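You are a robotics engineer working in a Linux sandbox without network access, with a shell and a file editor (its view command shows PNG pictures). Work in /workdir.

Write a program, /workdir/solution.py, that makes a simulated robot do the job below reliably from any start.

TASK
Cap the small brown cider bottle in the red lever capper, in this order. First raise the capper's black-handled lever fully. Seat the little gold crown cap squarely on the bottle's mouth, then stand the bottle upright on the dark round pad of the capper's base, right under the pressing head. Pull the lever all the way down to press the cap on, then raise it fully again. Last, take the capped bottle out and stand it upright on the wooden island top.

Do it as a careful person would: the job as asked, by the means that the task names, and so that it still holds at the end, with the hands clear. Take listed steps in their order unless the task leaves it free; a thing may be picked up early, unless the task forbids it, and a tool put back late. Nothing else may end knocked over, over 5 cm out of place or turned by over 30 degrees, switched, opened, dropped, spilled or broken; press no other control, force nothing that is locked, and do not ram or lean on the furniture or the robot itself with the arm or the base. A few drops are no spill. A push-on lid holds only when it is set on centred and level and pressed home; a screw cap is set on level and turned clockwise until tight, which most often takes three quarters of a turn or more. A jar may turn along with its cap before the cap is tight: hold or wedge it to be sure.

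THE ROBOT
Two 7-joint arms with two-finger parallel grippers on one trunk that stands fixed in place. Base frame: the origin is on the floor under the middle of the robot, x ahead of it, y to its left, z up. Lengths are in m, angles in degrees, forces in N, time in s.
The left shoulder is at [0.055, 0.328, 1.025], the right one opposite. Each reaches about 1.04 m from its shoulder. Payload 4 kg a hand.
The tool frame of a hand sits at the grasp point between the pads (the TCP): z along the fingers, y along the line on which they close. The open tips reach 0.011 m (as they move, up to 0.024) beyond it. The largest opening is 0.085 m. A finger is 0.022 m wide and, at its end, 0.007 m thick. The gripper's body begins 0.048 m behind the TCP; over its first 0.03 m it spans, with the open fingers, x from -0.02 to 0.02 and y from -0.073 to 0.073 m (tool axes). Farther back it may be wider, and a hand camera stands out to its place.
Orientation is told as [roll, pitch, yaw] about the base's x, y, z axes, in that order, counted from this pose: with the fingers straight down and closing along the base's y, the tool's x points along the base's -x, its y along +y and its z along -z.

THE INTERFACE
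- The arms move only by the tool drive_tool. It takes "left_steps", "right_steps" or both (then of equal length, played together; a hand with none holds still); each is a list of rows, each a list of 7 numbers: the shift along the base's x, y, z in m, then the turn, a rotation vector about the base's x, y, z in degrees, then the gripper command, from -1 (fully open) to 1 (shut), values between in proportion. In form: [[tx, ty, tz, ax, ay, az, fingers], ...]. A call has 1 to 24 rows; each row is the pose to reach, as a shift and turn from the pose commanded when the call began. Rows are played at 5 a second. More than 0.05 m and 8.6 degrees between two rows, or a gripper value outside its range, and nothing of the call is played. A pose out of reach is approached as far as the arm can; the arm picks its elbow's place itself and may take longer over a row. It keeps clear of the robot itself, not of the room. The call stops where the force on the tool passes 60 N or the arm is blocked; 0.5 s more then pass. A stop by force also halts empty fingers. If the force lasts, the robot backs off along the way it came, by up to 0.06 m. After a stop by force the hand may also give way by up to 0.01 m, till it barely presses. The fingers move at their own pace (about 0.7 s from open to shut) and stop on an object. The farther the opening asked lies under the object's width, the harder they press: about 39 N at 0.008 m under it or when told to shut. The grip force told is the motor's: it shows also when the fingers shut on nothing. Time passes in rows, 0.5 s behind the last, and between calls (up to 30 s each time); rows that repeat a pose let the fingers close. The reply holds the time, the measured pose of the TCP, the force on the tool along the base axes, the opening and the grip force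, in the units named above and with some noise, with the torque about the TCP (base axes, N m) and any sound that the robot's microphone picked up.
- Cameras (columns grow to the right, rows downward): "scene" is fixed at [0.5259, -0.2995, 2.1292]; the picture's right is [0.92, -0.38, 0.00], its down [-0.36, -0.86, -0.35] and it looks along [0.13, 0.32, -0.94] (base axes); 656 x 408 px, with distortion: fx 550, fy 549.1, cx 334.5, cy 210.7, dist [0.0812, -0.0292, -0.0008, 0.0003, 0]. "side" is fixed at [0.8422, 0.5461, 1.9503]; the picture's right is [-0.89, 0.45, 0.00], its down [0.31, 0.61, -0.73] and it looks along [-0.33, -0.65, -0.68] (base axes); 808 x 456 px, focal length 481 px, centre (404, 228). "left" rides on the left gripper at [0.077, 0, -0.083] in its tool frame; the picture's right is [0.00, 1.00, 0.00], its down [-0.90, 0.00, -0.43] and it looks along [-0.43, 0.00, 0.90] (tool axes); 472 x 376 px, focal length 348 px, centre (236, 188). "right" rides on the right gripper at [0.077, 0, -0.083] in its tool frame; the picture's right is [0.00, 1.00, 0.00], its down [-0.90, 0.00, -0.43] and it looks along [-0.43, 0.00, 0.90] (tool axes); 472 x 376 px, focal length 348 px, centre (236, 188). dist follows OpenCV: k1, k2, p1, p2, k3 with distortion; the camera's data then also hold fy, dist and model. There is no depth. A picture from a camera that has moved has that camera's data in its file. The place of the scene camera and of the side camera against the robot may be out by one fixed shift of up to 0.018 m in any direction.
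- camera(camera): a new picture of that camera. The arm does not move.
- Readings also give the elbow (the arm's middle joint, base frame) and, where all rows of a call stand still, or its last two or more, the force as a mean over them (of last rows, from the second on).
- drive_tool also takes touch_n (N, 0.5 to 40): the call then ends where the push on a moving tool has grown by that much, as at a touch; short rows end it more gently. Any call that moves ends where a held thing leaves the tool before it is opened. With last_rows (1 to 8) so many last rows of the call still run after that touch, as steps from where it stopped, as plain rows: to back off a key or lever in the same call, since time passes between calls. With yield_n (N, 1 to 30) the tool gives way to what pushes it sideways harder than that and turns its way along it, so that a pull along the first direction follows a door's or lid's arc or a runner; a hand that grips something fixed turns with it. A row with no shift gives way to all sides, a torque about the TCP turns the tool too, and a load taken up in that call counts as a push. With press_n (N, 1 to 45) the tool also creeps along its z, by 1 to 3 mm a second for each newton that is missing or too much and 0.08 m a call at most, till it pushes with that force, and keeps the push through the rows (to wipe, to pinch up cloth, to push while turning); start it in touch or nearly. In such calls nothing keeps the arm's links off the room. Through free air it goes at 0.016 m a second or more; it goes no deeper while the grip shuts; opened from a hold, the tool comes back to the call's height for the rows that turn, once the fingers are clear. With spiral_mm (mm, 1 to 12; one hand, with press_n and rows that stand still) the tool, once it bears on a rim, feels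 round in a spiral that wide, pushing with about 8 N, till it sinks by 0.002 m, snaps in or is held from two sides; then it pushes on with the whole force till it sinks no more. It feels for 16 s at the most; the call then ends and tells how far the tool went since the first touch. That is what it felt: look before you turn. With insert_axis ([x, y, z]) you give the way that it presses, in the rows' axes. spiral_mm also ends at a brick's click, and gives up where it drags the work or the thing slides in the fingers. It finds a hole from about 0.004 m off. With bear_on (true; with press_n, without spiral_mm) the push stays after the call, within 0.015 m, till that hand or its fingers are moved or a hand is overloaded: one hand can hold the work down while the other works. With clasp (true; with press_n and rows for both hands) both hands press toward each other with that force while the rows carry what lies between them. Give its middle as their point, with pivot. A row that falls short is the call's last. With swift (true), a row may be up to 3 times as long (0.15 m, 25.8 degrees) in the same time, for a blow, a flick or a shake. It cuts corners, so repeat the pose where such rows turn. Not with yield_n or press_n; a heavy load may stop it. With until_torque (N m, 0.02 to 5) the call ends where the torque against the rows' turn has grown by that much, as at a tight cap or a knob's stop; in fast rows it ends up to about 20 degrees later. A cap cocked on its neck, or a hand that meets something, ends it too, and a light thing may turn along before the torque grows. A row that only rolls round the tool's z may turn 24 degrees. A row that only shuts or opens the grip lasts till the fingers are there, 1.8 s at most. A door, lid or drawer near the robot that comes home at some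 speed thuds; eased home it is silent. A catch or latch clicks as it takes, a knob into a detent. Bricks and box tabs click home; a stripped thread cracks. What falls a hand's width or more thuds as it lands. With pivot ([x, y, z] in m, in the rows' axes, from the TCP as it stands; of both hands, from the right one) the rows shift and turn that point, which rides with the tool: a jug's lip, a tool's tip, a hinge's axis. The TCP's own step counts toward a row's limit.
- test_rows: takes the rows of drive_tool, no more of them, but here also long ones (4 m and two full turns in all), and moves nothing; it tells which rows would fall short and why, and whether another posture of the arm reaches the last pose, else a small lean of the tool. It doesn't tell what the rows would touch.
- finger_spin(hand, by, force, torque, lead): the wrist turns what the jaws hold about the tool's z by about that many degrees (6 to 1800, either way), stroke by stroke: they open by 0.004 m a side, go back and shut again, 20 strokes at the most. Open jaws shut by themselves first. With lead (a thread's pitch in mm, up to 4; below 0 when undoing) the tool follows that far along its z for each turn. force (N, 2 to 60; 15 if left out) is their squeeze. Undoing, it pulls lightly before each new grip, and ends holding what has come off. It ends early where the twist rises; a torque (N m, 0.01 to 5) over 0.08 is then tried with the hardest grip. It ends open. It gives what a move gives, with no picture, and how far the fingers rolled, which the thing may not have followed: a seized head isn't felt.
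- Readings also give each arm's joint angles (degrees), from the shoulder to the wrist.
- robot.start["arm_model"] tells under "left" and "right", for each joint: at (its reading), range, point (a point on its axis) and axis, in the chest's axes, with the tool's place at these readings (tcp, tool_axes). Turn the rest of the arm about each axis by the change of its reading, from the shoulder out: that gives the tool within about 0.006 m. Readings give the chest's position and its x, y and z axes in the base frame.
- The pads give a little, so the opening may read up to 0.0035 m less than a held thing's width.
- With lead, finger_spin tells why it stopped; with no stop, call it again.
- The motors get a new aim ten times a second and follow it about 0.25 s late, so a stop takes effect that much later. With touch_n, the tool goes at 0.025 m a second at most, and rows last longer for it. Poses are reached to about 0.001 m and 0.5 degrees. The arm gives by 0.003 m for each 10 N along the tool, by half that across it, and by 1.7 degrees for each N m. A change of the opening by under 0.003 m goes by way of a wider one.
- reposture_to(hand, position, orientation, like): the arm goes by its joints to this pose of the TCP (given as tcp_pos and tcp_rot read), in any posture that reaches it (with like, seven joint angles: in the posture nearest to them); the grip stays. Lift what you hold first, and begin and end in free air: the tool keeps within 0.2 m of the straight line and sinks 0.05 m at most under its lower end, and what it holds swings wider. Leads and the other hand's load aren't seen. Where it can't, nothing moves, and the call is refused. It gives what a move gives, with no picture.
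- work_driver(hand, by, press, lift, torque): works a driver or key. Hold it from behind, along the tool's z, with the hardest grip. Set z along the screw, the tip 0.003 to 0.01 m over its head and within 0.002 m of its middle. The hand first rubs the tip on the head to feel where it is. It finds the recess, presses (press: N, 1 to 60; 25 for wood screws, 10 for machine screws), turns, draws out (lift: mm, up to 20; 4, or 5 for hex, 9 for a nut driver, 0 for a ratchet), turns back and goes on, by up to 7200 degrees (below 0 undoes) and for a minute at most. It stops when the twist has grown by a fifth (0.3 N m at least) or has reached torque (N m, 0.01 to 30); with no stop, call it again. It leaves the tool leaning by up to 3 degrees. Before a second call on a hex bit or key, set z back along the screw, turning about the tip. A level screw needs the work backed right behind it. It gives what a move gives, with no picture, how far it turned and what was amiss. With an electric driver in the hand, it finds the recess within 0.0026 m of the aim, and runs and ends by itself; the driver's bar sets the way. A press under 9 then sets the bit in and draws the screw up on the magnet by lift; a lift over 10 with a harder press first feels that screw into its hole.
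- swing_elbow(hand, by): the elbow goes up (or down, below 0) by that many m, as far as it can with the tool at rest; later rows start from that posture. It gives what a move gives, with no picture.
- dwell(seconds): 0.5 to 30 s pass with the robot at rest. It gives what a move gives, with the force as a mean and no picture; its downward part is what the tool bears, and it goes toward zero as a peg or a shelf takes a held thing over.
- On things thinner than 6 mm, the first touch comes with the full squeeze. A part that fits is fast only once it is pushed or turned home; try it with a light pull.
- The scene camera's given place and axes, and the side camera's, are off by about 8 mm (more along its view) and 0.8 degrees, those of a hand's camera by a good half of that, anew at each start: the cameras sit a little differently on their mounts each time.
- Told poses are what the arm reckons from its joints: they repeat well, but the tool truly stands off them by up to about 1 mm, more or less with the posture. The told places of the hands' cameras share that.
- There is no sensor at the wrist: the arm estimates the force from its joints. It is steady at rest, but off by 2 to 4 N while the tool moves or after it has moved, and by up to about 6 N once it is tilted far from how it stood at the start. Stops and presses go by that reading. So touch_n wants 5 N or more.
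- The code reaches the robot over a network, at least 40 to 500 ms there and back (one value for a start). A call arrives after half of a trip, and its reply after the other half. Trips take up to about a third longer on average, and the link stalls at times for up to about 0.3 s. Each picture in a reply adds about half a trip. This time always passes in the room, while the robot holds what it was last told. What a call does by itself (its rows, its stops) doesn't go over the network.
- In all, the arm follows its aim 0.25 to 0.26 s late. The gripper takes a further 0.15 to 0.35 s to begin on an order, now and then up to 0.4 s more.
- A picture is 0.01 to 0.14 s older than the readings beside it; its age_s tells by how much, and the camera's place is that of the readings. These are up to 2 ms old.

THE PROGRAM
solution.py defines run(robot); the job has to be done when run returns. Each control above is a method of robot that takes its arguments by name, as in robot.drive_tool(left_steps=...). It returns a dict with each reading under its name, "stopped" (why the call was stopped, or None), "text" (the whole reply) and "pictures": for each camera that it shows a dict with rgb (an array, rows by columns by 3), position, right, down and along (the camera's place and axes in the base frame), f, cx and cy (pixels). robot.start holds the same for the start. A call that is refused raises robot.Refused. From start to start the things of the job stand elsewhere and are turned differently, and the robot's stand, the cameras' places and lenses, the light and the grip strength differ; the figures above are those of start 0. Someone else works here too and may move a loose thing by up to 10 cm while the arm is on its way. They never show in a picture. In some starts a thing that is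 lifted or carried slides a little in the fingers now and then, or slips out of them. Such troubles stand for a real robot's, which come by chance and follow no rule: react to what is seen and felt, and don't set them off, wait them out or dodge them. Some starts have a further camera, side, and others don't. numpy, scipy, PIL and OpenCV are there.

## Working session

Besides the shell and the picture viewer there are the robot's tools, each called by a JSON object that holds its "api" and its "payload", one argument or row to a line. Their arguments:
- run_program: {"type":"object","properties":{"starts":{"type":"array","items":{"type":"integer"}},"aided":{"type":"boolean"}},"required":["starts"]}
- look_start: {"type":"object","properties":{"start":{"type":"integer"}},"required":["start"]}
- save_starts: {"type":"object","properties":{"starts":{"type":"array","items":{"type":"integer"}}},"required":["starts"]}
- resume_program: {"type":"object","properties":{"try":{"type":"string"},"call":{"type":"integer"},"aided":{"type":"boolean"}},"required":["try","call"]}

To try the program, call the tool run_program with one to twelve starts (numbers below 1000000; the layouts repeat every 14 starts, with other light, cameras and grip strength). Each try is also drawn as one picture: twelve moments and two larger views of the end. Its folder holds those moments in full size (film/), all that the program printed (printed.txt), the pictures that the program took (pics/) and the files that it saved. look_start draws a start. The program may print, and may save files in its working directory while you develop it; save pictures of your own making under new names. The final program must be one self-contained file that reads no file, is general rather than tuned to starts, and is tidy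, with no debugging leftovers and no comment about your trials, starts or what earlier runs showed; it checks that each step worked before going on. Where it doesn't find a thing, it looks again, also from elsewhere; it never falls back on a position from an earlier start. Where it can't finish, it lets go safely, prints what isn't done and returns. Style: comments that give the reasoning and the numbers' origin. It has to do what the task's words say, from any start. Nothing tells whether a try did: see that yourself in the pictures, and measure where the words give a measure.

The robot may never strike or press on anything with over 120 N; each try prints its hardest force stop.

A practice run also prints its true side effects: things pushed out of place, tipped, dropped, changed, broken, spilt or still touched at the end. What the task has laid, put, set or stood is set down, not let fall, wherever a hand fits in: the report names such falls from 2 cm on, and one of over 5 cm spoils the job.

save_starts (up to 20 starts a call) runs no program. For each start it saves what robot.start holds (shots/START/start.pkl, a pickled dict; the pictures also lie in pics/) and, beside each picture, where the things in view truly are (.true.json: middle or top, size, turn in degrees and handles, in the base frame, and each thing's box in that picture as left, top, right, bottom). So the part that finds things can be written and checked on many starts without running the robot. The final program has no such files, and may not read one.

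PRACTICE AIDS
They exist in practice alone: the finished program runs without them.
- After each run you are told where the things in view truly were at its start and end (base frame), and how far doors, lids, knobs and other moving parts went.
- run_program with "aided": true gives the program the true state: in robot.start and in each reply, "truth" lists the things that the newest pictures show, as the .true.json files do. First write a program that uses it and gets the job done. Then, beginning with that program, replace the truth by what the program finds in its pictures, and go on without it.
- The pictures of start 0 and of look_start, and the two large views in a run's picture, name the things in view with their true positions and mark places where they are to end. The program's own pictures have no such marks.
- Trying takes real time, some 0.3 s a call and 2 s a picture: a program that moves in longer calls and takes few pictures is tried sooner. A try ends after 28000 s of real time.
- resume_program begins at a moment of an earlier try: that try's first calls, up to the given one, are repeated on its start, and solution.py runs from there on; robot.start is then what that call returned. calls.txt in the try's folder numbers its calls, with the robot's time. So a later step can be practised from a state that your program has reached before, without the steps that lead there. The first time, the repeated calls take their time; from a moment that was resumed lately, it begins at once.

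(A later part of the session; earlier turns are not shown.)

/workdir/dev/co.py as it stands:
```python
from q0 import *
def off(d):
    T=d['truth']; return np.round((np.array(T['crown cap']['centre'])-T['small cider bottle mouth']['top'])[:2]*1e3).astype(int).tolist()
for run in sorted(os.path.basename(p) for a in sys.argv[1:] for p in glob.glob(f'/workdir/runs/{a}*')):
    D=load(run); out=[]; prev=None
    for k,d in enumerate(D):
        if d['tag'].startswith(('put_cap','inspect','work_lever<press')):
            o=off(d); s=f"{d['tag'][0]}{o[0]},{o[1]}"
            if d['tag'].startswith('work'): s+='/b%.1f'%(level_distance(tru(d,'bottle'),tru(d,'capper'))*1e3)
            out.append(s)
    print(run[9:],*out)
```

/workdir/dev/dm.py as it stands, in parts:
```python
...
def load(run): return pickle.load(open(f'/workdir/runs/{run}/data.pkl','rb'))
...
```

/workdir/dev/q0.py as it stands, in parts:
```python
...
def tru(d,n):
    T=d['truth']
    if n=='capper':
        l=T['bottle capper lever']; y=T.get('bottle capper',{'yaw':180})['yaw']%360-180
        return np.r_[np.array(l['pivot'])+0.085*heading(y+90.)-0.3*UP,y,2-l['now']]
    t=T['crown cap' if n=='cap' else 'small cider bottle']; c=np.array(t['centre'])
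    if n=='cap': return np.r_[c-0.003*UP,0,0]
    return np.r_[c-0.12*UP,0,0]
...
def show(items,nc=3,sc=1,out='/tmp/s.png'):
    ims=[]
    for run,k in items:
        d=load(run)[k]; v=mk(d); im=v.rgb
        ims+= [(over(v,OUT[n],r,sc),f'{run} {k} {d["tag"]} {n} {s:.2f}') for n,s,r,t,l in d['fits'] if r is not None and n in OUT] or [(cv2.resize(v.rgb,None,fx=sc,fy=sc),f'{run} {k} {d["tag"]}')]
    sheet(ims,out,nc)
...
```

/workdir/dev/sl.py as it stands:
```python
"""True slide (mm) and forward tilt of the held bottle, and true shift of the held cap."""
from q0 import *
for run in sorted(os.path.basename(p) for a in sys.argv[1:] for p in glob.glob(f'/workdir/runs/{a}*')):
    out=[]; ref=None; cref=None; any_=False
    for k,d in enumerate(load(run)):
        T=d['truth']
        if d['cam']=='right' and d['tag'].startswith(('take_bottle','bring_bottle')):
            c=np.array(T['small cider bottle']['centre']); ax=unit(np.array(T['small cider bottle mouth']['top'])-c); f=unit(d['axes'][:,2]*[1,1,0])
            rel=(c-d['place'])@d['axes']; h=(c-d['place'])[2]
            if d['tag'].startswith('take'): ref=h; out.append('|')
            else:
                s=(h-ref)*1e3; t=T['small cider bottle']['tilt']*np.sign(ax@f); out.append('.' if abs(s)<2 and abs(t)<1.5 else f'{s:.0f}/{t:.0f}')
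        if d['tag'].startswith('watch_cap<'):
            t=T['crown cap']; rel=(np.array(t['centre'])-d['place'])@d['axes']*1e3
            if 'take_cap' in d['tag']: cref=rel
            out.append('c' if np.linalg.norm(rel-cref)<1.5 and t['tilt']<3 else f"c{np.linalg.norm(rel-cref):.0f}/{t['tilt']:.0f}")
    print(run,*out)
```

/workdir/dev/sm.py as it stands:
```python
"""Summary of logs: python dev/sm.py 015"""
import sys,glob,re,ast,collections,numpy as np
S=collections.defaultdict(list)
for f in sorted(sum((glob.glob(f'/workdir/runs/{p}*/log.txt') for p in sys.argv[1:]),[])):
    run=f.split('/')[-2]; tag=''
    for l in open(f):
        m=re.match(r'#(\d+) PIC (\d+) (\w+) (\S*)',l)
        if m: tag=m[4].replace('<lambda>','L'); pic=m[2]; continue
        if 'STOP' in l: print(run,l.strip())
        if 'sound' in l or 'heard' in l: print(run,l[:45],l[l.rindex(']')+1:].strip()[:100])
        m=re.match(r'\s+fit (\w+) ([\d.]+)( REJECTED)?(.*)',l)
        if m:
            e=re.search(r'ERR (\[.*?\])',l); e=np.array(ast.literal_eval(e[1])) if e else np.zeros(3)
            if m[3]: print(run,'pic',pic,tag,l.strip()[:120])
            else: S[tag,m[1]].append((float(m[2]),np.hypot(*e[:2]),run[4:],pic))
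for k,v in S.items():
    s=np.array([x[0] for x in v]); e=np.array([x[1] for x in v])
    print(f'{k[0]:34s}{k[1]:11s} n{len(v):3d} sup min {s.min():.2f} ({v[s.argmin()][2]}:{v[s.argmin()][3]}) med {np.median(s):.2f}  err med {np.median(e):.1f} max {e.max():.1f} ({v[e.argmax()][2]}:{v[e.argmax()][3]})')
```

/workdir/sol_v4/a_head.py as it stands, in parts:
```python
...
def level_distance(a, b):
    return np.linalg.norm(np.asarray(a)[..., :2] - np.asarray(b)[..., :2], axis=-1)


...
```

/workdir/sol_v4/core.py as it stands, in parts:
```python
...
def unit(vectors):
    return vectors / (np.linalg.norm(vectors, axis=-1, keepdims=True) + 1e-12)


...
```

{"api": "run_program", "payload": {
  "starts": [330,331,332,333,334,335,336,337,338,339,340,341],
  "aided": true
}}

```text
start 330: the program ran to its end; ended at 273 s after 159 calls; force stops 0; side effects: none; picture: runs/028_start330/film.png
truly, at the start (base frame, m): bottle capper lever middle [0.767, -0.033, 1.13], turned to 10.0 degrees (shut -88.0, open 10.0); crown cap middle [0.564, -0.035, 0.863], turned -65.0 degrees; small cider bottle mouth top [0.596, 0.182, 1.1], turned -47.0 degrees; small cider bottle middle [0.596, 0.182, 0.98], turned -47.0 degrees; bottle capper bottle stand top [0.767, -0.11, 0.88], turned -180.0 degrees; bottling island top [0.6, 0.0, 0.86], turned 90.0 degrees
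truly, at the end (base frame, m): bottle capper lever middle [0.767, -0.188, 1.325], turned to -88.0 degrees (shut -88.0, open 10.0); crown cap middle [0.606, 0.183, 1.103], turned -52.0 degrees; small cider bottle mouth top [0.606, 0.183, 1.1], turned -49.0 degrees; small cider bottle middle [0.606, 0.183, 0.98], turned -49.0 degrees; bottle capper bottle stand top [0.767, -0.11, 0.88], turned -180.0 degrees; bottling island top [0.6, 0.0, 0.86], turned 90.0 degrees
truly, parts that move: bottle capper lever turns from -88 (shut) to 10 (open) degrees: 10 at the start, -88 to 10 on the way, -88 at the end; cider vat tap turns from 0 (shut) to 60 (open) degrees: 0 at the start, 0 to 0 on the way, 0 at the end; bottling island middle top drawer slides from 0 (shut) to 190 (open) mm: 0 at the start, 0 to 0 on the way, 0 at the end; cider vat lid turns from 0 (shut) to 100 (open) degrees: -0 at the start, -0 to -0 on the way, -0 at the end; bottling island right top drawer slides from 0 (shut) to 190 (open) mm: -0 at the start, -0 to -0 on the way, -0 at the end; bottling island middle middle drawer slides from 0 (shut) to 190 (open) mm: 0 at the start, 0 to 0 on the way, 0 at the end

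start 331: the program ran to its end; ended at 257 s after 225 calls; force stops 0; side effects: none; picture: runs/028_start331/film.png
truly, at the start (base frame, m): bottle capper lever middle [0.678, -0.033, 1.13], turned to 10.0 degrees (shut -88.0, open 10.0); crown cap middle [0.552, -0.003, 0.863], turned -67.0 degrees; small cider bottle mouth top [0.595, 0.257, 1.1], turned 102.0 degrees; small cider bottle middle [0.595, 0.257, 0.98], turned 102.0 degrees; bottle capper bottle stand top [0.678, -0.11, 0.88], turned -180.0 degrees; bottling island top [0.6, 0.0, 0.86], turned 90.0 degrees; cider vat tap middle [0.812, 0.28, 1.055], turned to 0.0 degrees (shut 0.0, open 60.0)
truly, at the end (base frame, m): bottle capper lever middle [0.678, -0.188, 1.325], turned to -88.0 degrees (shut -88.0, open 10.0); crown cap middle [0.603, 0.258, 1.103], turned -48.0 degrees; small cider bottle mouth top [0.606, 0.262, 1.1], turned 100.0 degrees; small cider bottle middle [0.606, 0.262, 0.98], turned 100.0 degrees; bottle capper bottle stand top [0.678, -0.11, 0.88], turned 180.0 degrees; bottling island top [0.6, 0.0, 0.86], turned 90.0 degrees
truly, parts that move: bottle capper lever turns from -88 (shut) to 10 (open) degrees: 10 at the start, -88 to 10 on the way, -88 at the end; cider vat tap turns from 0 (shut) to 60 (open) degrees: 0 at the start, 0 to 0 on the way, 0 at the end; bottling island middle top drawer slides from 0 (shut) to 190 (open) mm: 0 at the start, 0 to 0 on the way, 0 at the end; cider vat lid turns from 0 (shut) to 100 (open) degrees: -0 at the start, -0 to -0 on the way, -0 at the end; bottling island right top drawer slides from 0 (shut) to 190 (open) mm: -0 at the start, -0 to -0 on the way, -0 at the end; bottling island middle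 middle drawer slides from 0 (shut) to 190 (open) mm: 0 at the start, 0 to 0 on the way, 0 at the end; bottling island left top drawer slides from 0 (shut) to 190 (open) mm: 0 at the start, 0 to 0 on the way, 0 at the end; honey extractor honey gate turns from 0 (shut) to 70 (open) degrees: 0 at the start, 0 to 0 on the way, 0 at the end
Looking again: the cap is not between the fingers.

start 332: the program ran to its end; ended at 271 s after 164 calls; force stops 0; side effects: none; picture: runs/028_start332/film.png
truly, at the start (base frame, m): bottle capper lever middle [0.73, -0.145, 1.13], turned to 10.0 degrees (shut -88.0, open 10.0); crown cap middle [0.63, -0.107, 0.863], turned 84.0 degrees; small cider bottle mouth top [0.631, 0.13, 1.1], turned -45.0 degrees; small cider bottle middle [0.631, 0.13, 0.98], turned -45.0 degrees; bottle capper bottle stand top [0.73, -0.222, 0.88], turned -180.0 degrees; bottling island top [0.6, -0.05, 0.86], turned 90.0 degrees; bottle capper middle [0.73, -0.152, 1.017], turned -180.0 degrees
truly, at the end (base frame, m): bottle capper lever middle [0.73, -0.3, 1.325], turned to -88.0 degrees (shut -88.0, open 10.0); crown cap middle [0.607, 0.132, 1.103], turned 98.0 degrees; small cider bottle mouth top [0.607, 0.131, 1.1], turned -44.0 degrees; small cider bottle middle [0.607, 0.131, 0.98], turned -44.0 degrees; bottle capper bottle stand top [0.73, -0.222, 0.88], turned -180.0 degrees; bottling island top [0.6, -0.05, 0.86], turned 90.0 degrees
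truly, parts that move: bottle capper lever turns from -88 (shut) to 10 (open) degrees: 10 at the start, -88 to 10 on the way, -88 at the end; cider vat tap turns from 0 (shut) to 60 (open) degrees: 0 at the start, 0 to 0 on the way, 0 at the end; bottling island middle top drawer slides from 0 (shut) to 190 (open) mm: 0 at the start, 0 to 0 on the way, 0 at the end; cider vat lid turns from 0 (shut) to 100 (open) degrees: -0 at the start, -0 to -0 on the way, -0 at the end; bottling island right top drawer slides from 0 (shut) to 190 (open) mm: -0 at the start, -0 to -0 on the way, -0 at the end; bottling island middle middle drawer slides from 0 (shut) to 190 (open) mm: 0 at the start, 0 to 0 on the way, 0 at the end; cherry stoner stone drawer slides from 0 (shut) to 75 (open) mm: 0 at the start, 0 to 0 on the way, 0 at the end; cherry stoner plunger slides from 0 (shut) to 62 (open) mm: -0 at the start, -0 to -0 on the way, -0 at the end

start 333: the program ran to its end; ended at 197 s after 162 calls; force stops 0; side effects: none; picture: runs/028_start333/film.png
truly, at the start (base frame, m): bottle capper lever middle [0.697, -0.033, 1.13], turned to 10.0 degrees (shut -88.0, open 10.0); crown cap middle [0.548, -0.03, 0.863], turned 145.0 degrees; small cider bottle mouth top [0.593, 0.256, 1.1], turned -102.0 degrees; small cider bottle middle [0.593, 0.256, 0.98], turned -102.0 degrees; bottle capper bottle stand top [0.697, -0.11, 0.88], turned -180.0 degrees; bottling island top [0.6, 0.0, 0.86], turned 90.0 degrees
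truly, at the end (base frame, m): bottle capper lever middle [0.697, -0.188, 1.325], turned to -88.0 degrees (shut -88.0, open 10.0); crown cap middle [0.607, 0.26, 1.103], turned 166.0 degrees; small cider bottle mouth top [0.607, 0.259, 1.1], turned -103.0 degrees; small cider bottle middle [0.607, 0.259, 0.98], turned -103.0 degrees; bottle capper bottle stand top [0.697, -0.11, 0.88], turned 180.0 degrees; bottling island top [0.6, 0.0, 0.86], turned 90.0 degrees
truly, parts that move: bottle capper lever turns from -88 (shut) to 10 (open) degrees: 10 at the start, -88 to 10 on the way, -88 at the end; cider vat tap turns from 0 (shut) to 60 (open) degrees: 0 at the start, 0 to 0 on the way, 0 at the end; bottling island middle top drawer slides from 0 (shut) to 190 (open) mm: 0 at the start, 0 to 0 on the way, 0 at the end; cider vat lid turns from 0 (shut) to 100 (open) degrees: -0 at the start, -0 to -0 on the way, -0 at the end; bottling island middle middle drawer slides from 0 (shut) to 190 (open) mm: 0 at the start, 0 to 0 on the way, 0 at the end; bottling island left top drawer slides from 0 (shut) to 190 (open) mm: 0 at the start, 0 to 0 on the way, 0 at the end; bottling island right top drawer slides from 0 (shut) to 190 (open) mm: -0 at the start, -0 to -0 on the way, -0 at the end; honey extractor honey gate turns from 0 (shut) to 70 (open) degrees: 0 at the start, 0 to 0 on the way, 0 at the end

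start 334: the program ran to its end; ended at 222 s after 162 calls; force stops 0; side effects: none; picture: runs/028_start334/film.png
truly, at the start (base frame, m): bottle capper lever middle [0.794, 0.017, 1.13], turned to 10.0 degrees (shut -88.0, open 10.0); crown cap middle [0.59, 0.053, 0.863], turned 54.0 degrees; small cider bottle mouth top [0.565, 0.261, 1.1], turned -2.0 degrees; small cider bottle middle [0.565, 0.261, 0.98], turned -2.0 degrees; bottle capper bottle stand top [0.794, -0.06, 0.88], turned -180.0 degrees; bottling island top [0.6, 0.05, 0.86], turned 90.0 degrees
truly, at the end (base frame, m): bottle capper lever middle [0.794, -0.138, 1.325], turned to -88.0 degrees (shut -88.0, open 10.0); crown cap middle [0.606, 0.261, 1.103], turned 65.0 degrees; small cider bottle mouth top [0.606, 0.261, 1.1], turned -5.0 degrees; small cider bottle middle [0.606, 0.261, 0.98], turned -5.0 degrees; bottle capper bottle stand top [0.794, -0.06, 0.88], turned -180.0 degrees; bottling island top [0.6, 0.05, 0.86], turned 90.0 degrees
truly, parts that move: bottle capper lever turns from -88 (shut) to 10 (open) degrees: 10 at the start, -88 to 10 on the way, -88 at the end; cider vat tap turns from 0 (shut) to 60 (open) degrees: 0 at the start, 0 to 0 on the way, 0 at the end; bottling island middle top drawer slides from 0 (shut) to 190 (open) mm: 0 at the start, 0 to 0 on the way, 0 at the end; cider vat lid turns from 0 (shut) to 100 (open) degrees: -0 at the start, -0 to -0 on the way, -0 at the end; bottling island right top drawer slides from 0 (shut) to 190 (open) mm: -0 at the start, -0 to -0 on the way, -0 at the end; cherry stoner stone drawer slides from 0 (shut) to 75 (open) mm: 0 at the start, 0 to 0 on the way, 0 at the end;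 bottling island middle middle drawer slides from 0 (shut) to 190 (open) mm: 0 at the start, 0 to 0 on the way, 0 at the end

start 335: the program ran to its end; ended at 236 s after 162 calls; force stops 0; side effects: none; picture: runs/028_start335/film.png
truly, at the start (base frame, m): bottle capper lever middle [0.73, -0.135, 1.13], turned to 10.0 degrees (shut -88.0, open 10.0); crown cap middle [0.612, -0.103, 0.863], turned -66.0 degrees; small cider bottle mouth top [0.569, 0.135, 1.1], turned -135.0 degrees; small cider bottle middle [0.569, 0.135, 0.98], turned -135.0 degrees; bottle capper bottle stand top [0.73, -0.212, 0.88], turned -180.0 degrees; bottling island top [0.6, -0.05, 0.86], turned 90.0 degrees
truly, at the end (base frame, m): bottle capper lever middle [0.73, -0.29, 1.325], turned to -88.0 degrees (shut -88.0, open 10.0); crown cap middle [0.607, 0.136, 1.103], turned -48.0 degrees; small cider bottle mouth top [0.606, 0.136, 1.1], turned -132.0 degrees; small cider bottle middle [0.606, 0.136, 0.98], turned -132.0 degrees; bottle capper bottle stand top [0.73, -0.212, 0.88], turned -180.0 degrees; bottling island top [0.6, -0.05, 0.86], turned 90.0 degrees
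truly, parts that move: bottle capper lever turns from -88 (shut) to 10 (open) degrees: 10 at the start, -88 to 10 on the way, -88 at the end; cider vat tap turns from 0 (shut) to 60 (open) degrees: 0 at the start, 0 to 0 on the way, 0 at the end; bottling island middle top drawer slides from 0 (shut) to 190 (open) mm: 0 at the start, 0 to 0 on the way, 0 at the end; cider vat lid turns from 0 (shut) to 100 (open) degrees: -0 at the start, -0 to -0 on the way, -0 at the end; bottling island right top drawer slides from 0 (shut) to 190 (open) mm: -0 at the start, -0 to -0 on the way, -0 at the end; bottling island middle middle drawer slides from 0 (shut) to 190 (open) mm: 0 at the start, 0 to 0 on the way, 0 at the end

start 336: the program ran to its end; ended at 191 s after 158 calls; force stops 0; side effects: none; picture: runs/028_start336/film.png
truly, at the start (base frame, m): bottle capper lever middle [0.77, -0.033, 1.13], turned to 10.0 degrees (shut -88.0, open 10.0); crown cap middle [0.599, -0.027, 0.863], turned -116.0 degrees; small cider bottle mouth top [0.606, 0.166, 1.1], turned 10.0 degrees; small cider bottle middle [0.606, 0.166, 0.98], turned 10.0 degrees; bottle capper bottle stand top [0.77, -0.11, 0.88], turned -180.0 degrees; bottling island top [0.6, 0.0, 0.86], turned 90.0 degrees
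truly, at the end (base frame, m): bottle capper lever middle [0.77, -0.188, 1.325], turned to -88.0 degrees (shut -88.0, open 10.0); crown cap middle [0.606, 0.168, 1.103], turned -108.0 degrees; small cider bottle mouth top [0.606, 0.167, 1.1], turned 6.0 degrees; small cider bottle middle [0.606, 0.167, 0.98], turned 6.0 degrees; bottle capper bottle stand top [0.77, -0.11, 0.88], turned -180.0 degrees; bottling island top [0.6, 0.0, 0.86], turned 90.0 degrees
truly, parts that move: bottle capper lever turns from -88 (shut) to 10 (open) degrees: 10 at the start, -88 to 10 on the way, -88 at the end; cider vat tap turns from 0 (shut) to 60 (open) degrees: 0 at the start, 0 to 0 on the way, 0 at the end; bottling island middle top drawer slides from 0 (shut) to 190 (open) mm: 0 at the start, 0 to 0 on the way, 0 at the end; cider vat lid turns from 0 (shut) to 100 (open) degrees: -0 at the start, -0 to -0 on the way, -0 at the end; bottling island right top drawer slides from 0 (shut) to 190 (open) mm: -0 at the start, -0 to -0 on the way, -0 at the end; bottling island middle middle drawer slides from 0 (shut) to 190 (open) mm: 0 at the start, 0 to 0 on the way, 0 at the end

start 337: the program ran to its end; ended at 209 s after 165 calls; force stops 0; side effects: none; picture: runs/028_start337/film.png
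truly, at the start (base frame, m): bottle capper lever middle [0.765, -0.033, 1.13], turned to 10.0 degrees (shut -88.0, open 10.0); crown cap middle [0.564, -0.013, 0.863], turned 150.0 degrees; small cider bottle mouth top [0.587, 0.242, 1.1], turned 86.0 degrees; small cider bottle middle [0.587, 0.242, 0.98], turned 86.0 degrees; bottle capper bottle stand top [0.765, -0.11, 0.88], turned -180.0 degrees; bottling island top [0.6, 0.0, 0.86], turned 90.0 degrees
truly, at the end (base frame, m): bottle capper lever middle [0.765, -0.188, 1.325], turned to -88.0 degrees (shut -88.0, open 10.0); crown cap middle [0.607, 0.243, 1.103], turned 167.0 degrees; small cider bottle mouth top [0.608, 0.243, 1.1], turned 85.0 degrees; small cider bottle middle [0.608, 0.243, 0.98], turned 85.0 degrees; bottle capper bottle stand top [0.765, -0.11, 0.88], turned -180.0 degrees; bottling island top [0.6, 0.0, 0.86], turned 90.0 degrees
truly, parts that move: bottle capper lever turns from -88 (shut) to 10 (open) degrees: 10 at the start, -88 to 10 on the way, -88 at the end; cider vat tap turns from 0 (shut) to 60 (open) degrees: 0 at the start, 0 to 0 on the way, 0 at the end; bottling island middle top drawer slides from 0 (shut) to 190 (open) mm: 0 at the start, 0 to 0 on the way, 0 at the end; cider vat lid turns from 0 (shut) to 100 (open) degrees: -0 at the start, -0 to -0 on the way, -0 at the end; bottling island right top drawer slides from 0 (shut) to 190 (open) mm: -0 at the start, -0 to -0 on the way, -0 at the end; bottling island middle middle drawer slides from 0 (shut) to 190 (open) mm: 0 at the start, 0 to 0 on the way, 0 at the end; bottling island left top drawer slides from 0 (shut) to 190 (open) mm: 0 at the start, 0 to 0 on the way, 0 at the end

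start 338: the program ran to its end; ended at 253 s after 166 calls; force stops 0; side effects: none; picture: runs/028_start338/film.png
truly, at the start (base frame, m): bottle capper lever middle [0.73, -0.067, 1.13], turned to 10.0 degrees (shut -88.0, open 10.0); crown cap middle [0.555, 0.019, 0.863], turned 104.0 degrees; small cider bottle mouth top [0.572, 0.194, 1.1], turned 91.0 degrees; small cider bottle middle [0.572, 0.194, 0.98], turned 91.0 degrees; bottle capper bottle stand top [0.73, -0.144, 0.88], turned -180.0 degrees; bottling island top [0.6, 0.0, 0.86], turned 90.0 degrees
truly, at the end (base frame, m): bottle capper lever middle [0.73, -0.222, 1.325], turned to -88.0 degrees (shut -88.0, open 10.0); crown cap middle [0.605, 0.197, 1.103], turned 114.0 degrees; small cider bottle mouth top [0.605, 0.197, 1.1], turned 89.0 degrees; small cider bottle middle [0.605, 0.197, 0.98], turned 89.0 degrees; bottle capper bottle stand top [0.73, -0.144, 0.88], turned -180.0 degrees; bottling island top [0.6, 0.0, 0.86], turned 90.0 degrees
truly, parts that move: bottle capper lever turns from -88 (shut) to 10 (open) degrees: 10 at the start, -88 to 10 on the way, -88 at the end; cider vat tap turns from 0 (shut) to 60 (open) degrees: 0 at the start, 0 to 0 on the way, 0 at the end; bottling island middle top drawer slides from 0 (shut) to 190 (open) mm: 0 at the start, 0 to 0 on the way, 0 at the end; cider vat lid turns from 0 (shut) to 100 (open) degrees: -0 at the start, -0 to -0 on the way, -0 at the end; bottling island right top drawer slides from 0 (shut) to 190 (open) mm: -0 at the start, -0 to -0 on the way, -0 at the end; cherry stoner stone drawer slides from 0 (shut) to 75 (open) mm: 0 at the start, 0 to 0 on the way, 0 at the end;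 bottling island middle middle drawer slides from 0 (shut) to 190 (open) mm: 0 at the start, 0 to 0 on the way, 0 at the end

start 339: the program ran to its end; ended at 246 s after 169 calls; force stops 0; side effects: none; picture: runs/028_start339/film.png
truly, at the start (base frame, m): bottle capper lever middle [0.802, -0.033, 1.13], turned to 10.0 degrees (shut -88.0, open 10.0); crown cap middle [0.619, 0.015, 0.863], turned -151.0 degrees; small cider bottle mouth top [0.578, 0.247, 1.1], turned -179.0 degrees; small cider bottle middle [0.578, 0.247, 0.98], turned -179.0 degrees; bottle capper bottle stand top [0.802, -0.11, 0.88], turned -180.0 degrees; bottling island top [0.6, 0.0, 0.86], turned 90.0 degrees
truly, at the end (base frame, m): bottle capper lever middle [0.802, -0.188, 1.325], turned to -88.0 degrees (shut -88.0, open 10.0); crown cap middle [0.603, 0.245, 1.103], turned -158.0 degrees; small cider bottle mouth top [0.607, 0.25, 1.1], turned -180.0 degrees; small cider bottle middle [0.607, 0.25, 0.98], turned -180.0 degrees; bottle capper bottle stand top [0.802, -0.11, 0.88], turned -180.0 degrees; bottling island top [0.6, 0.0, 0.86], turned 90.0 degrees
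truly, parts that move: bottle capper lever turns from -88 (shut) to 10 (open) degrees: 10 at the start, -88 to 10 on the way, -88 at the end; cider vat tap turns from 0 (shut) to 60 (open) degrees: 0 at the start, 0 to 0 on the way, 0 at the end; bottling island middle top drawer slides from 0 (shut) to 190 (open) mm: 0 at the start, 0 to 0 on the way, 0 at the end; cider vat lid turns from 0 (shut) to 100 (open) degrees: -0 at the start, -0 to -0 on the way, -0 at the end; bottling island left top drawer slides from 0 (shut) to 190 (open) mm: 0 at the start, 0 to 0 on the way, 0 at the end; bottling island right top drawer slides from 0 (shut) to 190 (open) mm: -0 at the start, -0 to -0 on the way, -0 at the end; cherry stoner stone drawer slides from 0 (shut) to 75 (open) mm: 0 at the start, 0 to 0 on the way, 0 at the end

start 340: the program ran to its end; ended at 236 s after 162 calls; force stops 0; side effects: none; picture: runs/028_start340/film.png
truly, at the start (base frame, m): bottle capper lever middle [0.73, -0.085, 1.13], turned to 10.0 degrees (shut -88.0, open 10.0); crown cap middle [0.621, -0.078, 0.863], turned -90.0 degrees; small cider bottle mouth top [0.585, 0.186, 1.1], turned 32.0 degrees; small cider bottle middle [0.585, 0.186, 0.98], turned 32.0 degrees; bottle capper bottle stand top [0.73, -0.162, 0.88], turned -180.0 degrees; bottling island top [0.6, 0.0, 0.86], turned 90.0 degrees
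truly, at the end (base frame, m): bottle capper lever middle [0.73, -0.24, 1.325], turned to -88.0 degrees (shut -88.0, open 10.0); crown cap middle [0.604, 0.187, 1.103], turned -80.0 degrees; small cider bottle mouth top [0.605, 0.187, 1.1], turned 28.0 degrees; small cider bottle middle [0.605, 0.187, 0.98], turned 28.0 degrees; bottle capper bottle stand top [0.73, -0.162, 0.88], turned -180.0 degrees; bottling island top [0.6, 0.0, 0.86], turned 90.0 degrees
truly, parts that move: bottle capper lever turns from -88 (shut) to 10 (open) degrees: 10 at the start, -88 to 10 on the way, -88 at the end; cider vat tap turns from 0 (shut) to 60 (open) degrees: 0 at the start, 0 to 0 on the way, 0 at the end; bottling island middle top drawer slides from 0 (shut) to 190 (open) mm: 0 at the start, 0 to 0 on the way, 0 at the end; cider vat lid turns from 0 (shut) to 100 (open) degrees: -0 at the start, -0 to -0 on the way, -0 at the end; bottling island right top drawer slides from 0 (shut) to 190 (open) mm: -0 at the start, -0 to -0 on the way, -0 at the end; bottling island middle middle drawer slides from 0 (shut) to 190 (open) mm: 0 at the start, 0 to 0 on the way, 0 at the end; cherry stoner stone drawer slides from 0 (shut) to 75 (open) mm: 0 at the start, 0 to 0 on the way, 0 at the end

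start 341: the program ran to its end; ended at 207 s after 163 calls; force stops 0; side effects: none; picture: runs/028_start341/film.png
truly, at the start (base frame, m): bottle capper lever middle [0.818, -0.083, 1.13], turned to 10.0 degrees (shut -88.0, open 10.0); crown cap middle [0.577, -0.102, 0.863], turned -66.0 degrees; small cider bottle mouth top [0.589, 0.131, 1.1], turned -63.0 degrees; small cider bottle middle [0.589, 0.131, 0.98], turned -63.0 degrees; bottle capper bottle stand top [0.818, -0.16, 0.88], turned -180.0 degrees; bottling island top [0.6, -0.05, 0.86], turned 90.0 degrees
truly, at the end (base frame, m): bottle capper lever middle [0.818, -0.238, 1.325], turned to -88.0 degrees (shut -88.0, open 10.0); crown cap middle [0.607, 0.13, 1.103], turned -53.0 degrees; small cider bottle mouth top [0.607, 0.13, 1.1], turned -64.0 degrees; small cider bottle middle [0.607, 0.13, 0.98], turned -64.0 degrees; bottle capper bottle stand top [0.818, -0.16, 0.88], turned -180.0 degrees; bottling island top [0.6, -0.05, 0.86], turned 90.0 degrees
truly, parts that move: bottle capper lever turns from -88 (shut) to 10 (open) degrees: 10 at the start, -88 to 10 on the way, -88 at the end; cider vat tap turns from 0 (shut) to 60 (open) degrees: 0 at the start, 0 to 0 on the way, 0 at the end; bottling island middle top drawer slides from 0 (shut) to 190 (open) mm: 0 at the start, 0 to 0 on the way, 0 at the end; cider vat lid turns from 0 (shut) to 100 (open) degrees: -0 at the start, -0 to -0 on the way, -0 at the end; bottling island right top drawer slides from 0 (shut) to 190 (open) mm: -0 at the start, -0 to -0 on the way, -0 at the end; bottling island middle middle drawer slides from 0 (shut) to 190 (open) mm: 0 at the start, 0 to 0 on the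 way, 0 at the end; cherry stoner stone drawer slides from 0 (shut) to 75 (open) mm: 0 at the start, 0 to 0 on the way, 0 at the end; cherry stoner plunger slides from 0 (shut) to 62 (open) mm: -0 at the start, -0 to -0 on the way, -0 at the end
```

```bash
cd /workdir && python dev/sm.py 028 && cd dev && python co.py 028 && python sl.py 028
```

```text
028_start331 pic 13 take_cap<seat_cap fit cap 0.04 REJECTED [547.6, -7.3, 859.1] [-4.8, -5.9] ERR [-16.4, 74.7, -0.9]
survey                            finger      n 24 sup min 0.92 (start338:0) med 0.96  err med 0.0 max 0.0 (start330:0)
locate_capper<survey              plate       n 13 sup min 0.96 (start331:2) med 0.97  err med 0.9 max 2.8 (start340:2)
L<survey                          front_edge  n 12 sup min 0.88 (start334:3) med 1.00  err med 0.0 max 0.0 (start330:3)
L<survey                          bottle      n 13 sup min 0.82 (start340:4) med 0.95  err med 2.4 max 4.5 (start331:4)
L<raise_lever                     lever       n 12 sup min 0.62 (start331:5) med 0.72  err med 1.3 max 3.1 (start340:5)
locate_capper<watch_capper        plate       n 37 sup min 0.81 (start339:29) med 0.90  err med 2.1 max 4.0 (start332:6)
work_lever<raise_lever            lever       n 24 sup min 0.82 (start336:9) med 0.95  err med 1.0 max 2.3 (start340:9)
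turn_lever<work_lever             lever       n 24 sup min 0.79 (start333:8) med 1.00  err med 0.9 max 2.5 (start340:8)
finder<seek_cap                   cap         n 13 sup min 0.85 (start335:10) med 1.00  err med 1.0 max 2.4 (start333:10)
take_cap<seat_cap                 cap         n 38 sup min 0.71 (start341:13) med 0.94  err med 0.7 max 1.9 (start333:11)
watch_cap<take_cap                cap         n 12 sup min 0.79 (start336:14) med 0.89  err med 0.6 max 1.9 (start333:14)
watch_cap<put_cap                 cap         n 36 sup min 0.76 (start338:17) med 0.90  err med 0.6 max 1.7 (start332:15)
watch_cap<put_cap                 mouth       n 24 sup min 0.96 (start336:15) med 1.00  err med 0.6 max 1.7 (start333:16)
put_cap<seat_cap                  cap         n 12 sup min 0.71 (start334:18) med 0.88  err med 0.5 max 1.7 (start333:18)
inspect_bottle<carry_bottle       bottle      n 52 sup min 0.88 (start330:19) med 0.97  err med 2.4 max 5.5 (start340:52)
inspect_bottle<carry_bottle       cap         n 52 sup min 0.81 (start330:51) med 0.94  err med 2.2 max 5.6 (start330:19)
look_at_bottle<carry_bottle       bottle      n 52 sup min 0.68 (start336:21) med 0.94  err med 1.2 max 4.7 (start340:20)
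take_bottle<carry_bottle          bottle      n 25 sup min 0.82 (start333:22) med 0.97  err med 0.6 max 1.7 (start332:42)
bring_bottle<put_bottle           bottle      n143 sup min 0.67 (start333:26) med 0.94  err med 0.5 max 3.5 (start331:36)
straighten_bottle<put_bottle      bottle      n 50 sup min 0.75 (start330:31) med 0.91  err med 0.4 max 2.4 (start339:31)
look_at_bottle<put_bottle         bottle      n 25 sup min 0.72 (start330:50) med 0.91  err med 0.9 max 4.0 (start340:51)
look_at_bottle<put_bottle         pad_rim     n 13 sup min 0.83 (start330:32) med 0.96  err med 0.7 max 1.5 (start337:32)
work_lever<press                  lever       n 24 sup min 0.90 (start336:34) med 0.95  err med 0.9 max 1.7 (start337:37)
look_at_bottle<carry_bottle       pad_rim     n 28 sup min 0.79 (start330:40) med 0.94  err med 0.9 max 1.5 (start331:59)
straighten_bottle<bring_bottle    bottle      n  1 sup min 0.86 (start331:37) med 0.86  err med 1.4 max 1.4 (start331:37)
330 p0,0 i0,0 i0,0 w0,0/b1.4 w0,0/b1.4 i0,0 i0,0
331 p-1,0 i-1,0 i-6,1 i-6,1 i-6,1 w-6,1/b0.0 w-6,1/b0.0 i-6,1 i-3,-4
332 p0,1 i0,1 i0,1 w0,1/b1.0 w0,1/b1.0 i0,1 i0,1
333 p0,0 i0,0 i0,1 w0,1/b1.4 w0,0/b1.4 i0,0 i0,1
334 p0,1 i0,1 i1,0 w1,0/b1.0 w1,0/b1.0 i1,0 i0,0
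335 p0,0 i0,0 i0,0 w0,0/b0.0 w0,0/b0.0 i0,0 i1,0
336 p0,1 i0,1 i0,1 w0,1/b2.0 w0,1/b2.0 i0,1 i0,1
337 p0,0 i0,0 i0,1 w0,1/b1.0 w0,1/b1.0 i0,1 i-1,0
338 p0,0 i0,0 i0,0 w0,0/b1.0 w0,0/b1.0 i0,0 i0,0
339 p0,0 i0,0 i-6,1 i-6,1 i-6,1 w-6,1/b2.2 w-6,1/b2.2 i-6,1 i-4,-5
340 p-1,1 i-1,1 i0,0 w0,0/b2.0 w0,-1/b2.0 i0,-1 i-1,0
341 p0,0 i0,0 i0,1 w0,1/b2.0 w0,1/b2.0 i0,1 i0,0
028_start330 c c c c | . . . . -2/0 . | . . . . .
028_start331 c c c c | . . . -6/-2 -7/-2 -6/-2 | . . | . . . . . .
028_start332 c c c c | . . . . . . | . . . . . .
028_start333 c c c c | . . . . . . | . . . . . .
028_start334 c c c c | . . . . . . | . . . . . .
028_start335 c c2/0 c2/0 c2/0 | . -2/-0 . -3/0 -3/-0 -3/0 | . . . . . .
028_start336 c c c c | . . . . . | . . -3/0 -3/0 -2/0
028_start337 c c c c | . . . . . . | . . . . . .
028_start338 c c c c | . . . . . . | . . . . . .
028_start339 c c2/2 c c2/2 | -2/0 . . . -7/-2 -8/-2 | . . -2/0 . . .
028_start340 c c c c | . . . . . . | . . . . . -3/-0
028_start341 c c c c | . . . . . . | . . . . . .
```

```bash
cd /workdir && cat dev/lg.py; python dev/lg.py 028_start339 17 60 | cut -c1-170
```

```text
"""Compact log: python dev/lg.py RUN first last"""
import sys,re
run,a,b=sys.argv[1],int(sys.argv[2]),int(sys.argv[3]); pic=-1; line=''
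for l in open(f'/workdir/runs/{run}/log.txt'):
    m=re.match(r'#(\d+) PIC (\d+) (\w+) (\S*)(?: TRUE (.*))?',l)
    if m:
        if line: print(line)
        pic=int(m[2]); line=f"{pic}{m[3][0]} {m[4].replace('_bottle','_b')[:22]} {re.sub(r'[.]','',m[5] or '')}" if a<=pic<=b else ''
    elif line and l.startswith('      fit'):
        m=re.match(r'\s+fit (\w+) ([\d.]+)( REJECTED)?.*?(ERR.*)?$',l); line+=f" | {m[1]} {m[2]}{' REJ' if m[3] else ''} {(m[4] or '')[4:].replace(' ','')}"
    elif line and ('STOP' in l or 'heard' in l): line+=' !!'+l.strip()[-40:]
print(line)
17l watch_cap<put_cap b[578 247 860] 0 c[ 578  248 1109] 2 | cap 0.93 [0.1,-0.1,0.9]
18l put_cap<seat_cap b[578 247 860] 0 c[ 578  247 1100] 0 | cap 0.90 [-0.1,-0.3,0.5]
19r inspect_b<carry_b b[578 247 860] 0 c[ 578  247 1100] 0 | bottle 1.00 [1.8,1.9,-3.4] | cap 0.90 [0.8,0.3,-1.9]
20r look_at_b<carry_b b[578 247 860] 0 c[ 578  247 1100] 0 | bottle 0.96 [1.9,1.0,-0.5]
21r look_at_b<carry_b b[578 247 860] 0 c[ 578  247 1100] 0 | bottle 0.94 [1.1,-0.0,-0.0]
22r take_b<carry_b b[578 247 860] 0 c[ 578  247 1100] 0 | bottle 1.00 [-0.0,-1.0,-1.7]
23r bring_b<put_b b[578 247 907] 0 c[ 578  247 1147] 0 | bottle 0.71 [-0.2,0,0]slide0.6
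24l straighten_b<put_b b[578 247 907] 0 c[ 578  247 1147] 0 | bottle 0.96 [-0.3,0,0]
25r bring_b<put_b b[623 162 908] 0 c[ 623  162 1148] 0 | bottle 0.76 [-1.1,0,0]slide0.8
26r bring_b<put_b b[667  78 908] 0 c[ 667   78 1148] 0 | bottle 0.76 [-1.2,0,0]slide0.6
27r bring_b<put_b b[712  -7 908] 0 c[ 712   -7 1148] 0 | bottle 0.80 [-1.2,0,0]slide0.6
28r bring_b<put_b b[758 -92 902] 2 c[ 748  -91 1141] 2 | bottle 0.80 [0.7,0,0]slide-3.1
29l locate_capper<watch_ca b[758 -93 902] 2 c[ 748  -91 1142] 2 | plate 0.81 [0.4,1.8,0.9]
30r bring_b<put_b b[ 806 -110  901] 2 c[ 794 -108 1141] 2 | bottle 0.89 [1.3,0,0]slide-3.6
31l straighten_b<put_b b[ 806 -110  901] 2 c[ 794 -108 1141] 2 | bottle 0.79 [-2.4,0,0]
32r look_at_b<put_b b[ 804 -109  880] 0 c[ 798 -108 1120] 0 | bottle 0.88 [0.9,-1.0,-0.2] | pad_rim 0.96 [-1.1,-0.7,0.9]
33r inspect_b<carry_b b[ 804 -109  880] 0 c[ 798 -108 1120] 0 | bottle 1.00 [1.6,-0.7,-1.9] | cap 1.00 [0.8,-0.9,-0.6]
34r inspect_b<carry_b b[ 804 -109  880] 0 c[ 798 -108 1120] 0 | bottle 1.00 [2.2,-0.7,-1.5] | cap 1.00 [1.8,-1.0,-0.6]
35r look_at_b<carry_b b[ 804 -109  880] 0 c[ 798 -108 1120] 0 | bottle 1.00 [0.6,-0.8,-0.1] | pad_rim 0.90 [-1.1,-0.6,0.9]
36r look_at_b<carry_b b[ 804 -109  880] 0 c[ 798 -108 1120] 0 | bottle 0.88 [0.6,-0.9,0.1] | pad_rim 0.96 [-0.7,-0.8,0.9]
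37r inspect_b<carry_b b[ 804 -109  880] 0 c[ 798 -108 1120] 0 | bottle 1.00 [1.7,-0.5,-2.1] | cap 0.96 [0.8,-0.7,-0.6]
38l locate_capper<watch_ca b[ 804 -109  880] 0 c[ 798 -108 1120] 0 | plate 0.94 [1.5,1.9,0.9]
39r work_lever<press b[ 804 -109  880] 0 c[ 798 -108 1120] 0 | lever 0.93 [-0.7,-1.3,0.9]-0.1
40r turn_lever<work_lever b[ 804 -109  880] 0 c[ 798 -108 1120] 0 | lever 1.00 [-0.7,-0.6,0.9]-0.0
41r work_lever<press b[ 804 -109  880] 0 c[ 798 -108 1120] 0 | lever 0.95 [-0.7,-1.3,0.9]-0.1
42l finder<free_spot b[ 804 -109  880] 0 c[ 798 -108 1120] 0
43r inspect_b<carry_b b[ 804 -109  880] 0 c[ 798 -108 1120] 0 | bottle 1.00 [2.1,-1.4,-0.9] | cap 0.98 [1.3,-1.5,0.1]
44r look_at_b<carry_b b[ 804 -109  880] 0 c[ 798 -108 1120] 0 | bottle 0.98 [0.8,-0.7,-0.1] | pad_rim 0.90 [-1.1,-0.0,0.9]
45r look_at_b<carry_b b[ 804 -109  880] 0 c[ 798 -108 1120] 0 | bottle 0.97 [0.5,-1.2,0.1] | pad_rim 0.96 [-0.7,-0.8,0.9]
46r take_b<carry_b b[ 804 -109  880] 0 c[ 798 -108 1120] 0 | bottle 0.93 [-0.6,-0.1,-1.3]
47r bring_b<put_b b[ 804 -108  906] 0 c[ 799 -107 1146] 0 | bottle 0.80 [-1.0,0,0]slide-0.3
48l straighten_b<put_b b[ 804 -108  906] 0 c[ 799 -107 1146] 0 | bottle 0.80 [-0.4,0,0]
49r bring_b<put_b b[758 -91 907] 0 c[ 752  -91 1147] 0 | bottle 0.80 [-0.6,0,0]slide0.9
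50r bring_b<put_b b[720  -6 906] 0 c[ 715   -7 1146] 0 | bottle 0.76 [0.3,0,0]slide0.3
51r bring_b<put_b b[681  79 907] 0 c[ 676   76 1147] 0 | bottle 0.76 [-1.1,0,0]slide0.2
52r bring_b<put_b b[645 164 907] 0 c[ 640  161 1147] 0 | bottle 0.76 [-1.4,0,0]slide0.4
53r bring_b<put_b b[607 250 907] 0 c[ 603  246 1147] 0 | bottle 0.76 [-1.2,0,0]slide0.3
54l straighten_b<put_b b[607 250 907] 0 c[ 603  246 1147] 0 | bottle 0.93 [-0.6,0,0]
55r look_at_b<put_b b[607 250 860] 0 c[ 603  245 1100] 0 | bottle 1.00 [0.9,-0.3,-0.4]
56r inspect_b<carry_b b[607 250 860] 0 c[ 603  245 1100] 0 | bottle 1.00 [2.0,1.4,-3.3] | cap 0.94 [1.4,0.9,-1.7]
```

```bash
cd /workdir/dev && cat > q21.py <<'E'
"""set-downs: measured tilt, true tilt, cap shift"""
from q0 import *
def off(d):
    T=d['truth']; return (np.array(T['crown cap']['centre'])-T['small cider bottle mouth']['top'])[:2]*1e3
rows=[]
for run in sorted(os.path.basename(p) for a in sys.argv[1:] for p in glob.glob(f'/workdir/runs/{a}*')):
    D=load(run); ins=[k for k,d in enumerate(D) if d['tag'].startswith('inspect')]
    for k,d in enumerate(D):
        if d['tag'].startswith('straighten'):
            f=[x for x in d['fits']][0]; T=d['truth']
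            ax=(np.array(T['small cider bottle mouth']['top'])-T['small cider bottle']['centre'])/0.12
            last=D[k+1]['tag'].startswith('look_at_bottle<put')
            rp=[x for x in D[:k] if x['cam']=='right'][-1]; fw=unit(rp['axes'][:,2]*[1,1,0])
            m=np.degrees(f[2][3:]@fw[:2]); t=np.degrees(ax@fw)
            sh=''
            if last:
                a=[i for i in ins if i<k][-1]; b=[i for i in ins if i>k]
                if b: sh=(off(D[b[0]])-off(D[a])).round()
            pad=level_distance(f[2],tru(d,'capper'))<0.03
            rows.append((run[9:],k,pad,last,f[1],m,t,T['small cider bottle']['tilt'],sh))
import pickle; pickle.dump(rows,open('/tmp/rows.pkl','wb'))
for pad in (True,False):
    z=np.array([r[5] for r in rows if r[2]==pad and r[7]==0 and r[4]>=.62]); print('pad' if pad else 'table','untilted n',len(z),'measured mean %.2f sd %.2f min %.1f max %.1f'%(z.mean(),z.std(),z.min(),z.max()))
for r in rows:
    if r[7]>0 or abs(r[5])>1.2 or (r[3] and len(r[8]) and np.hypot(*r[8])>1.5): print(r[0],r[1],'pad' if r[2] else 'tab','LAST' if r[3] else '    ','sup %.2f meas %5.1f true %5.1f/%d'%r[4:8],r[8])
E
python q21.py 017 018 021 023 024 028
```

```text
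pad untilted n 125 measured mean -0.57 sd 0.66 min -2.1 max 1.1
table untilted n 124 measured mean -0.16 sd 0.25 min -0.8 max 0.9
212 52 tab LAST sup 0.88 meas  -1.3 true  -1.0/1 [-2.  1.]
212 86 tab      sup 0.82 meas  -2.1 true  -2.0/2 
212 87 tab LAST sup 0.88 meas  -0.2 true   0.4/0 [-2. -5.]
216 38 pad LAST sup 0.91 meas  -0.7 true   0.0/0 [2. 0.]
216 51 pad      sup 0.80 meas  -1.2 true   0.0/0 
216 57 tab LAST sup 0.91 meas  -0.2 true   0.0/0 [-2.  0.]
217 64 tab      sup 0.77 meas  -1.5 true  -1.0/1 
217 68 tab LAST sup 1.00 meas  -1.5 true  -1.3/1 [-1. -1.]
218 33 pad      sup 0.77 meas  -2.1 true   0.0/0 
218 34 pad LAST sup 0.77 meas  -0.2 true   2.0/2 [ 4. -1.]
218 42 pad      sup 0.82 meas  -1.6 true   0.0/0 
218 45 pad LAST sup 0.82 meas  -1.8 true   0.0/0 [-1.  1.]
218 58 pad      sup 0.84 meas  -1.7 true   0.0/0 
218 63 tab LAST sup 0.95 meas   0.1 true   0.0/0 [-1.  3.]
219 56 tab LAST sup 0.88 meas  -0.4 true  -0.3/0 [-2. -1.]
223 53 tab LAST sup 0.93 meas   0.4 true   0.7/1 [ 0. -2.]
225 32 pad LAST sup 0.75 meas  -1.0 true  -1.4/1 [1. 0.]
225 45 pad      sup 0.88 meas  -1.3 true   0.0/0 
229 32 pad LAST sup 0.84 meas   0.0 true   0.0/0 [-3. -1.]
229 51 tab LAST sup 0.95 meas   0.1 true   0.0/0 [ 1. -2.]
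238 30 pad LAST sup 0.82 meas  -1.3 true  -0.1/0 [-1.  0.]
239 33 pad LAST sup 0.89 meas  -1.5 true   0.0/0 [1. 1.]
239 46 pad      sup 0.88 meas  -1.2 true   0.5/0 
242 47 tab      sup 0.88 meas  -1.3 true  -1.4/2 
242 51 tab LAST sup 0.95 meas  -1.8 true  -1.3/2 [0. 0.]
245 31 pad LAST sup 0.84 meas  -0.3 true   0.0/0 [1. 2.]
245 50 tab LAST sup 1.00 meas  -0.1 true   0.0/0 [-1. -2.]
246 30 pad LAST sup 0.82 meas  -1.4 true   0.6/0 [1. 0.]
246 38 pad      sup 0.84 meas  -2.1 true   0.5/0 
246 39 pad      sup 0.75 meas   0.2 true   2.0/2 
246 42 pad LAST sup 0.77 meas  -0.3 true   2.0/2 [1. 0.]
246 55 pad      sup 0.82 meas  -2.1 true   0.0/0 
246 56 pad      sup 0.77 meas  -0.1 true   2.0/2 
246 61 tab LAST sup 1.00 meas   2.1 true   2.4/2 [-3. -3.]
302 44 pad      sup 0.77 meas  -1.9 true   0.0/0 
308 30 pad LAST sup 0.82 meas  -1.2 true  -0.1/0 [0. 1.]
308 43 pad      sup 0.77 meas  -1.3 true   0.5/0 
309 31 pad LAST sup 0.86 meas  -1.6 true   0.0/0 [0. 0.]
309 44 pad      sup 0.80 meas  -2.0 true   0.0/0 
310 50 tab LAST sup 0.96 meas  -1.1 true  -0.3/1 [1. 1.]
323 39 pad LAST sup 0.84 meas  -1.9 true  -0.5/0 [-1.  1.]
323 52 pad      sup 0.80 meas  -1.8 true   0.0/0 
323 58 tab LAST sup 0.96 meas  -0.1 true   0.3/1 [ 0. -1.]
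330 31 pad LAST sup 0.75 meas  -1.9 true   0.0/0 [0. 0.]
330 44 pad      sup 0.75 meas  -1.9 true   0.0/0 
331 37 pad      sup 0.86 meas  -1.3 true  -2.0/2 
331 38 pad LAST sup 0.86 meas  -1.3 true  -2.0/2 [-5.  1.]
331 68 tab LAST sup 0.96 meas  -0.1 true   0.7/0 [ 3. -5.]
336 43 pad      sup 0.80 meas  -1.6 true   0.0/0 
337 31 pad LAST sup 0.86 meas  -1.3 true   0.0/0 [0. 1.]
337 44 pad      sup 0.84 meas  -1.4 true   0.0/0 
339 31 pad LAST sup 0.79 meas  -2.3 true  -2.0/2 [-6.  1.]
339 54 tab LAST sup 0.93 meas  -0.3 true   0.0/0 [ 2. -6.]
```

```bash
cd /workdir/dev && python - <<'E'
from q0 import *
show([('028_start339',33),('028_start339',31),('028_start339',30),('028_start339',56),('028_start339',18)],nc=3,sc=1.3)
E
```

```text
(no output)
```

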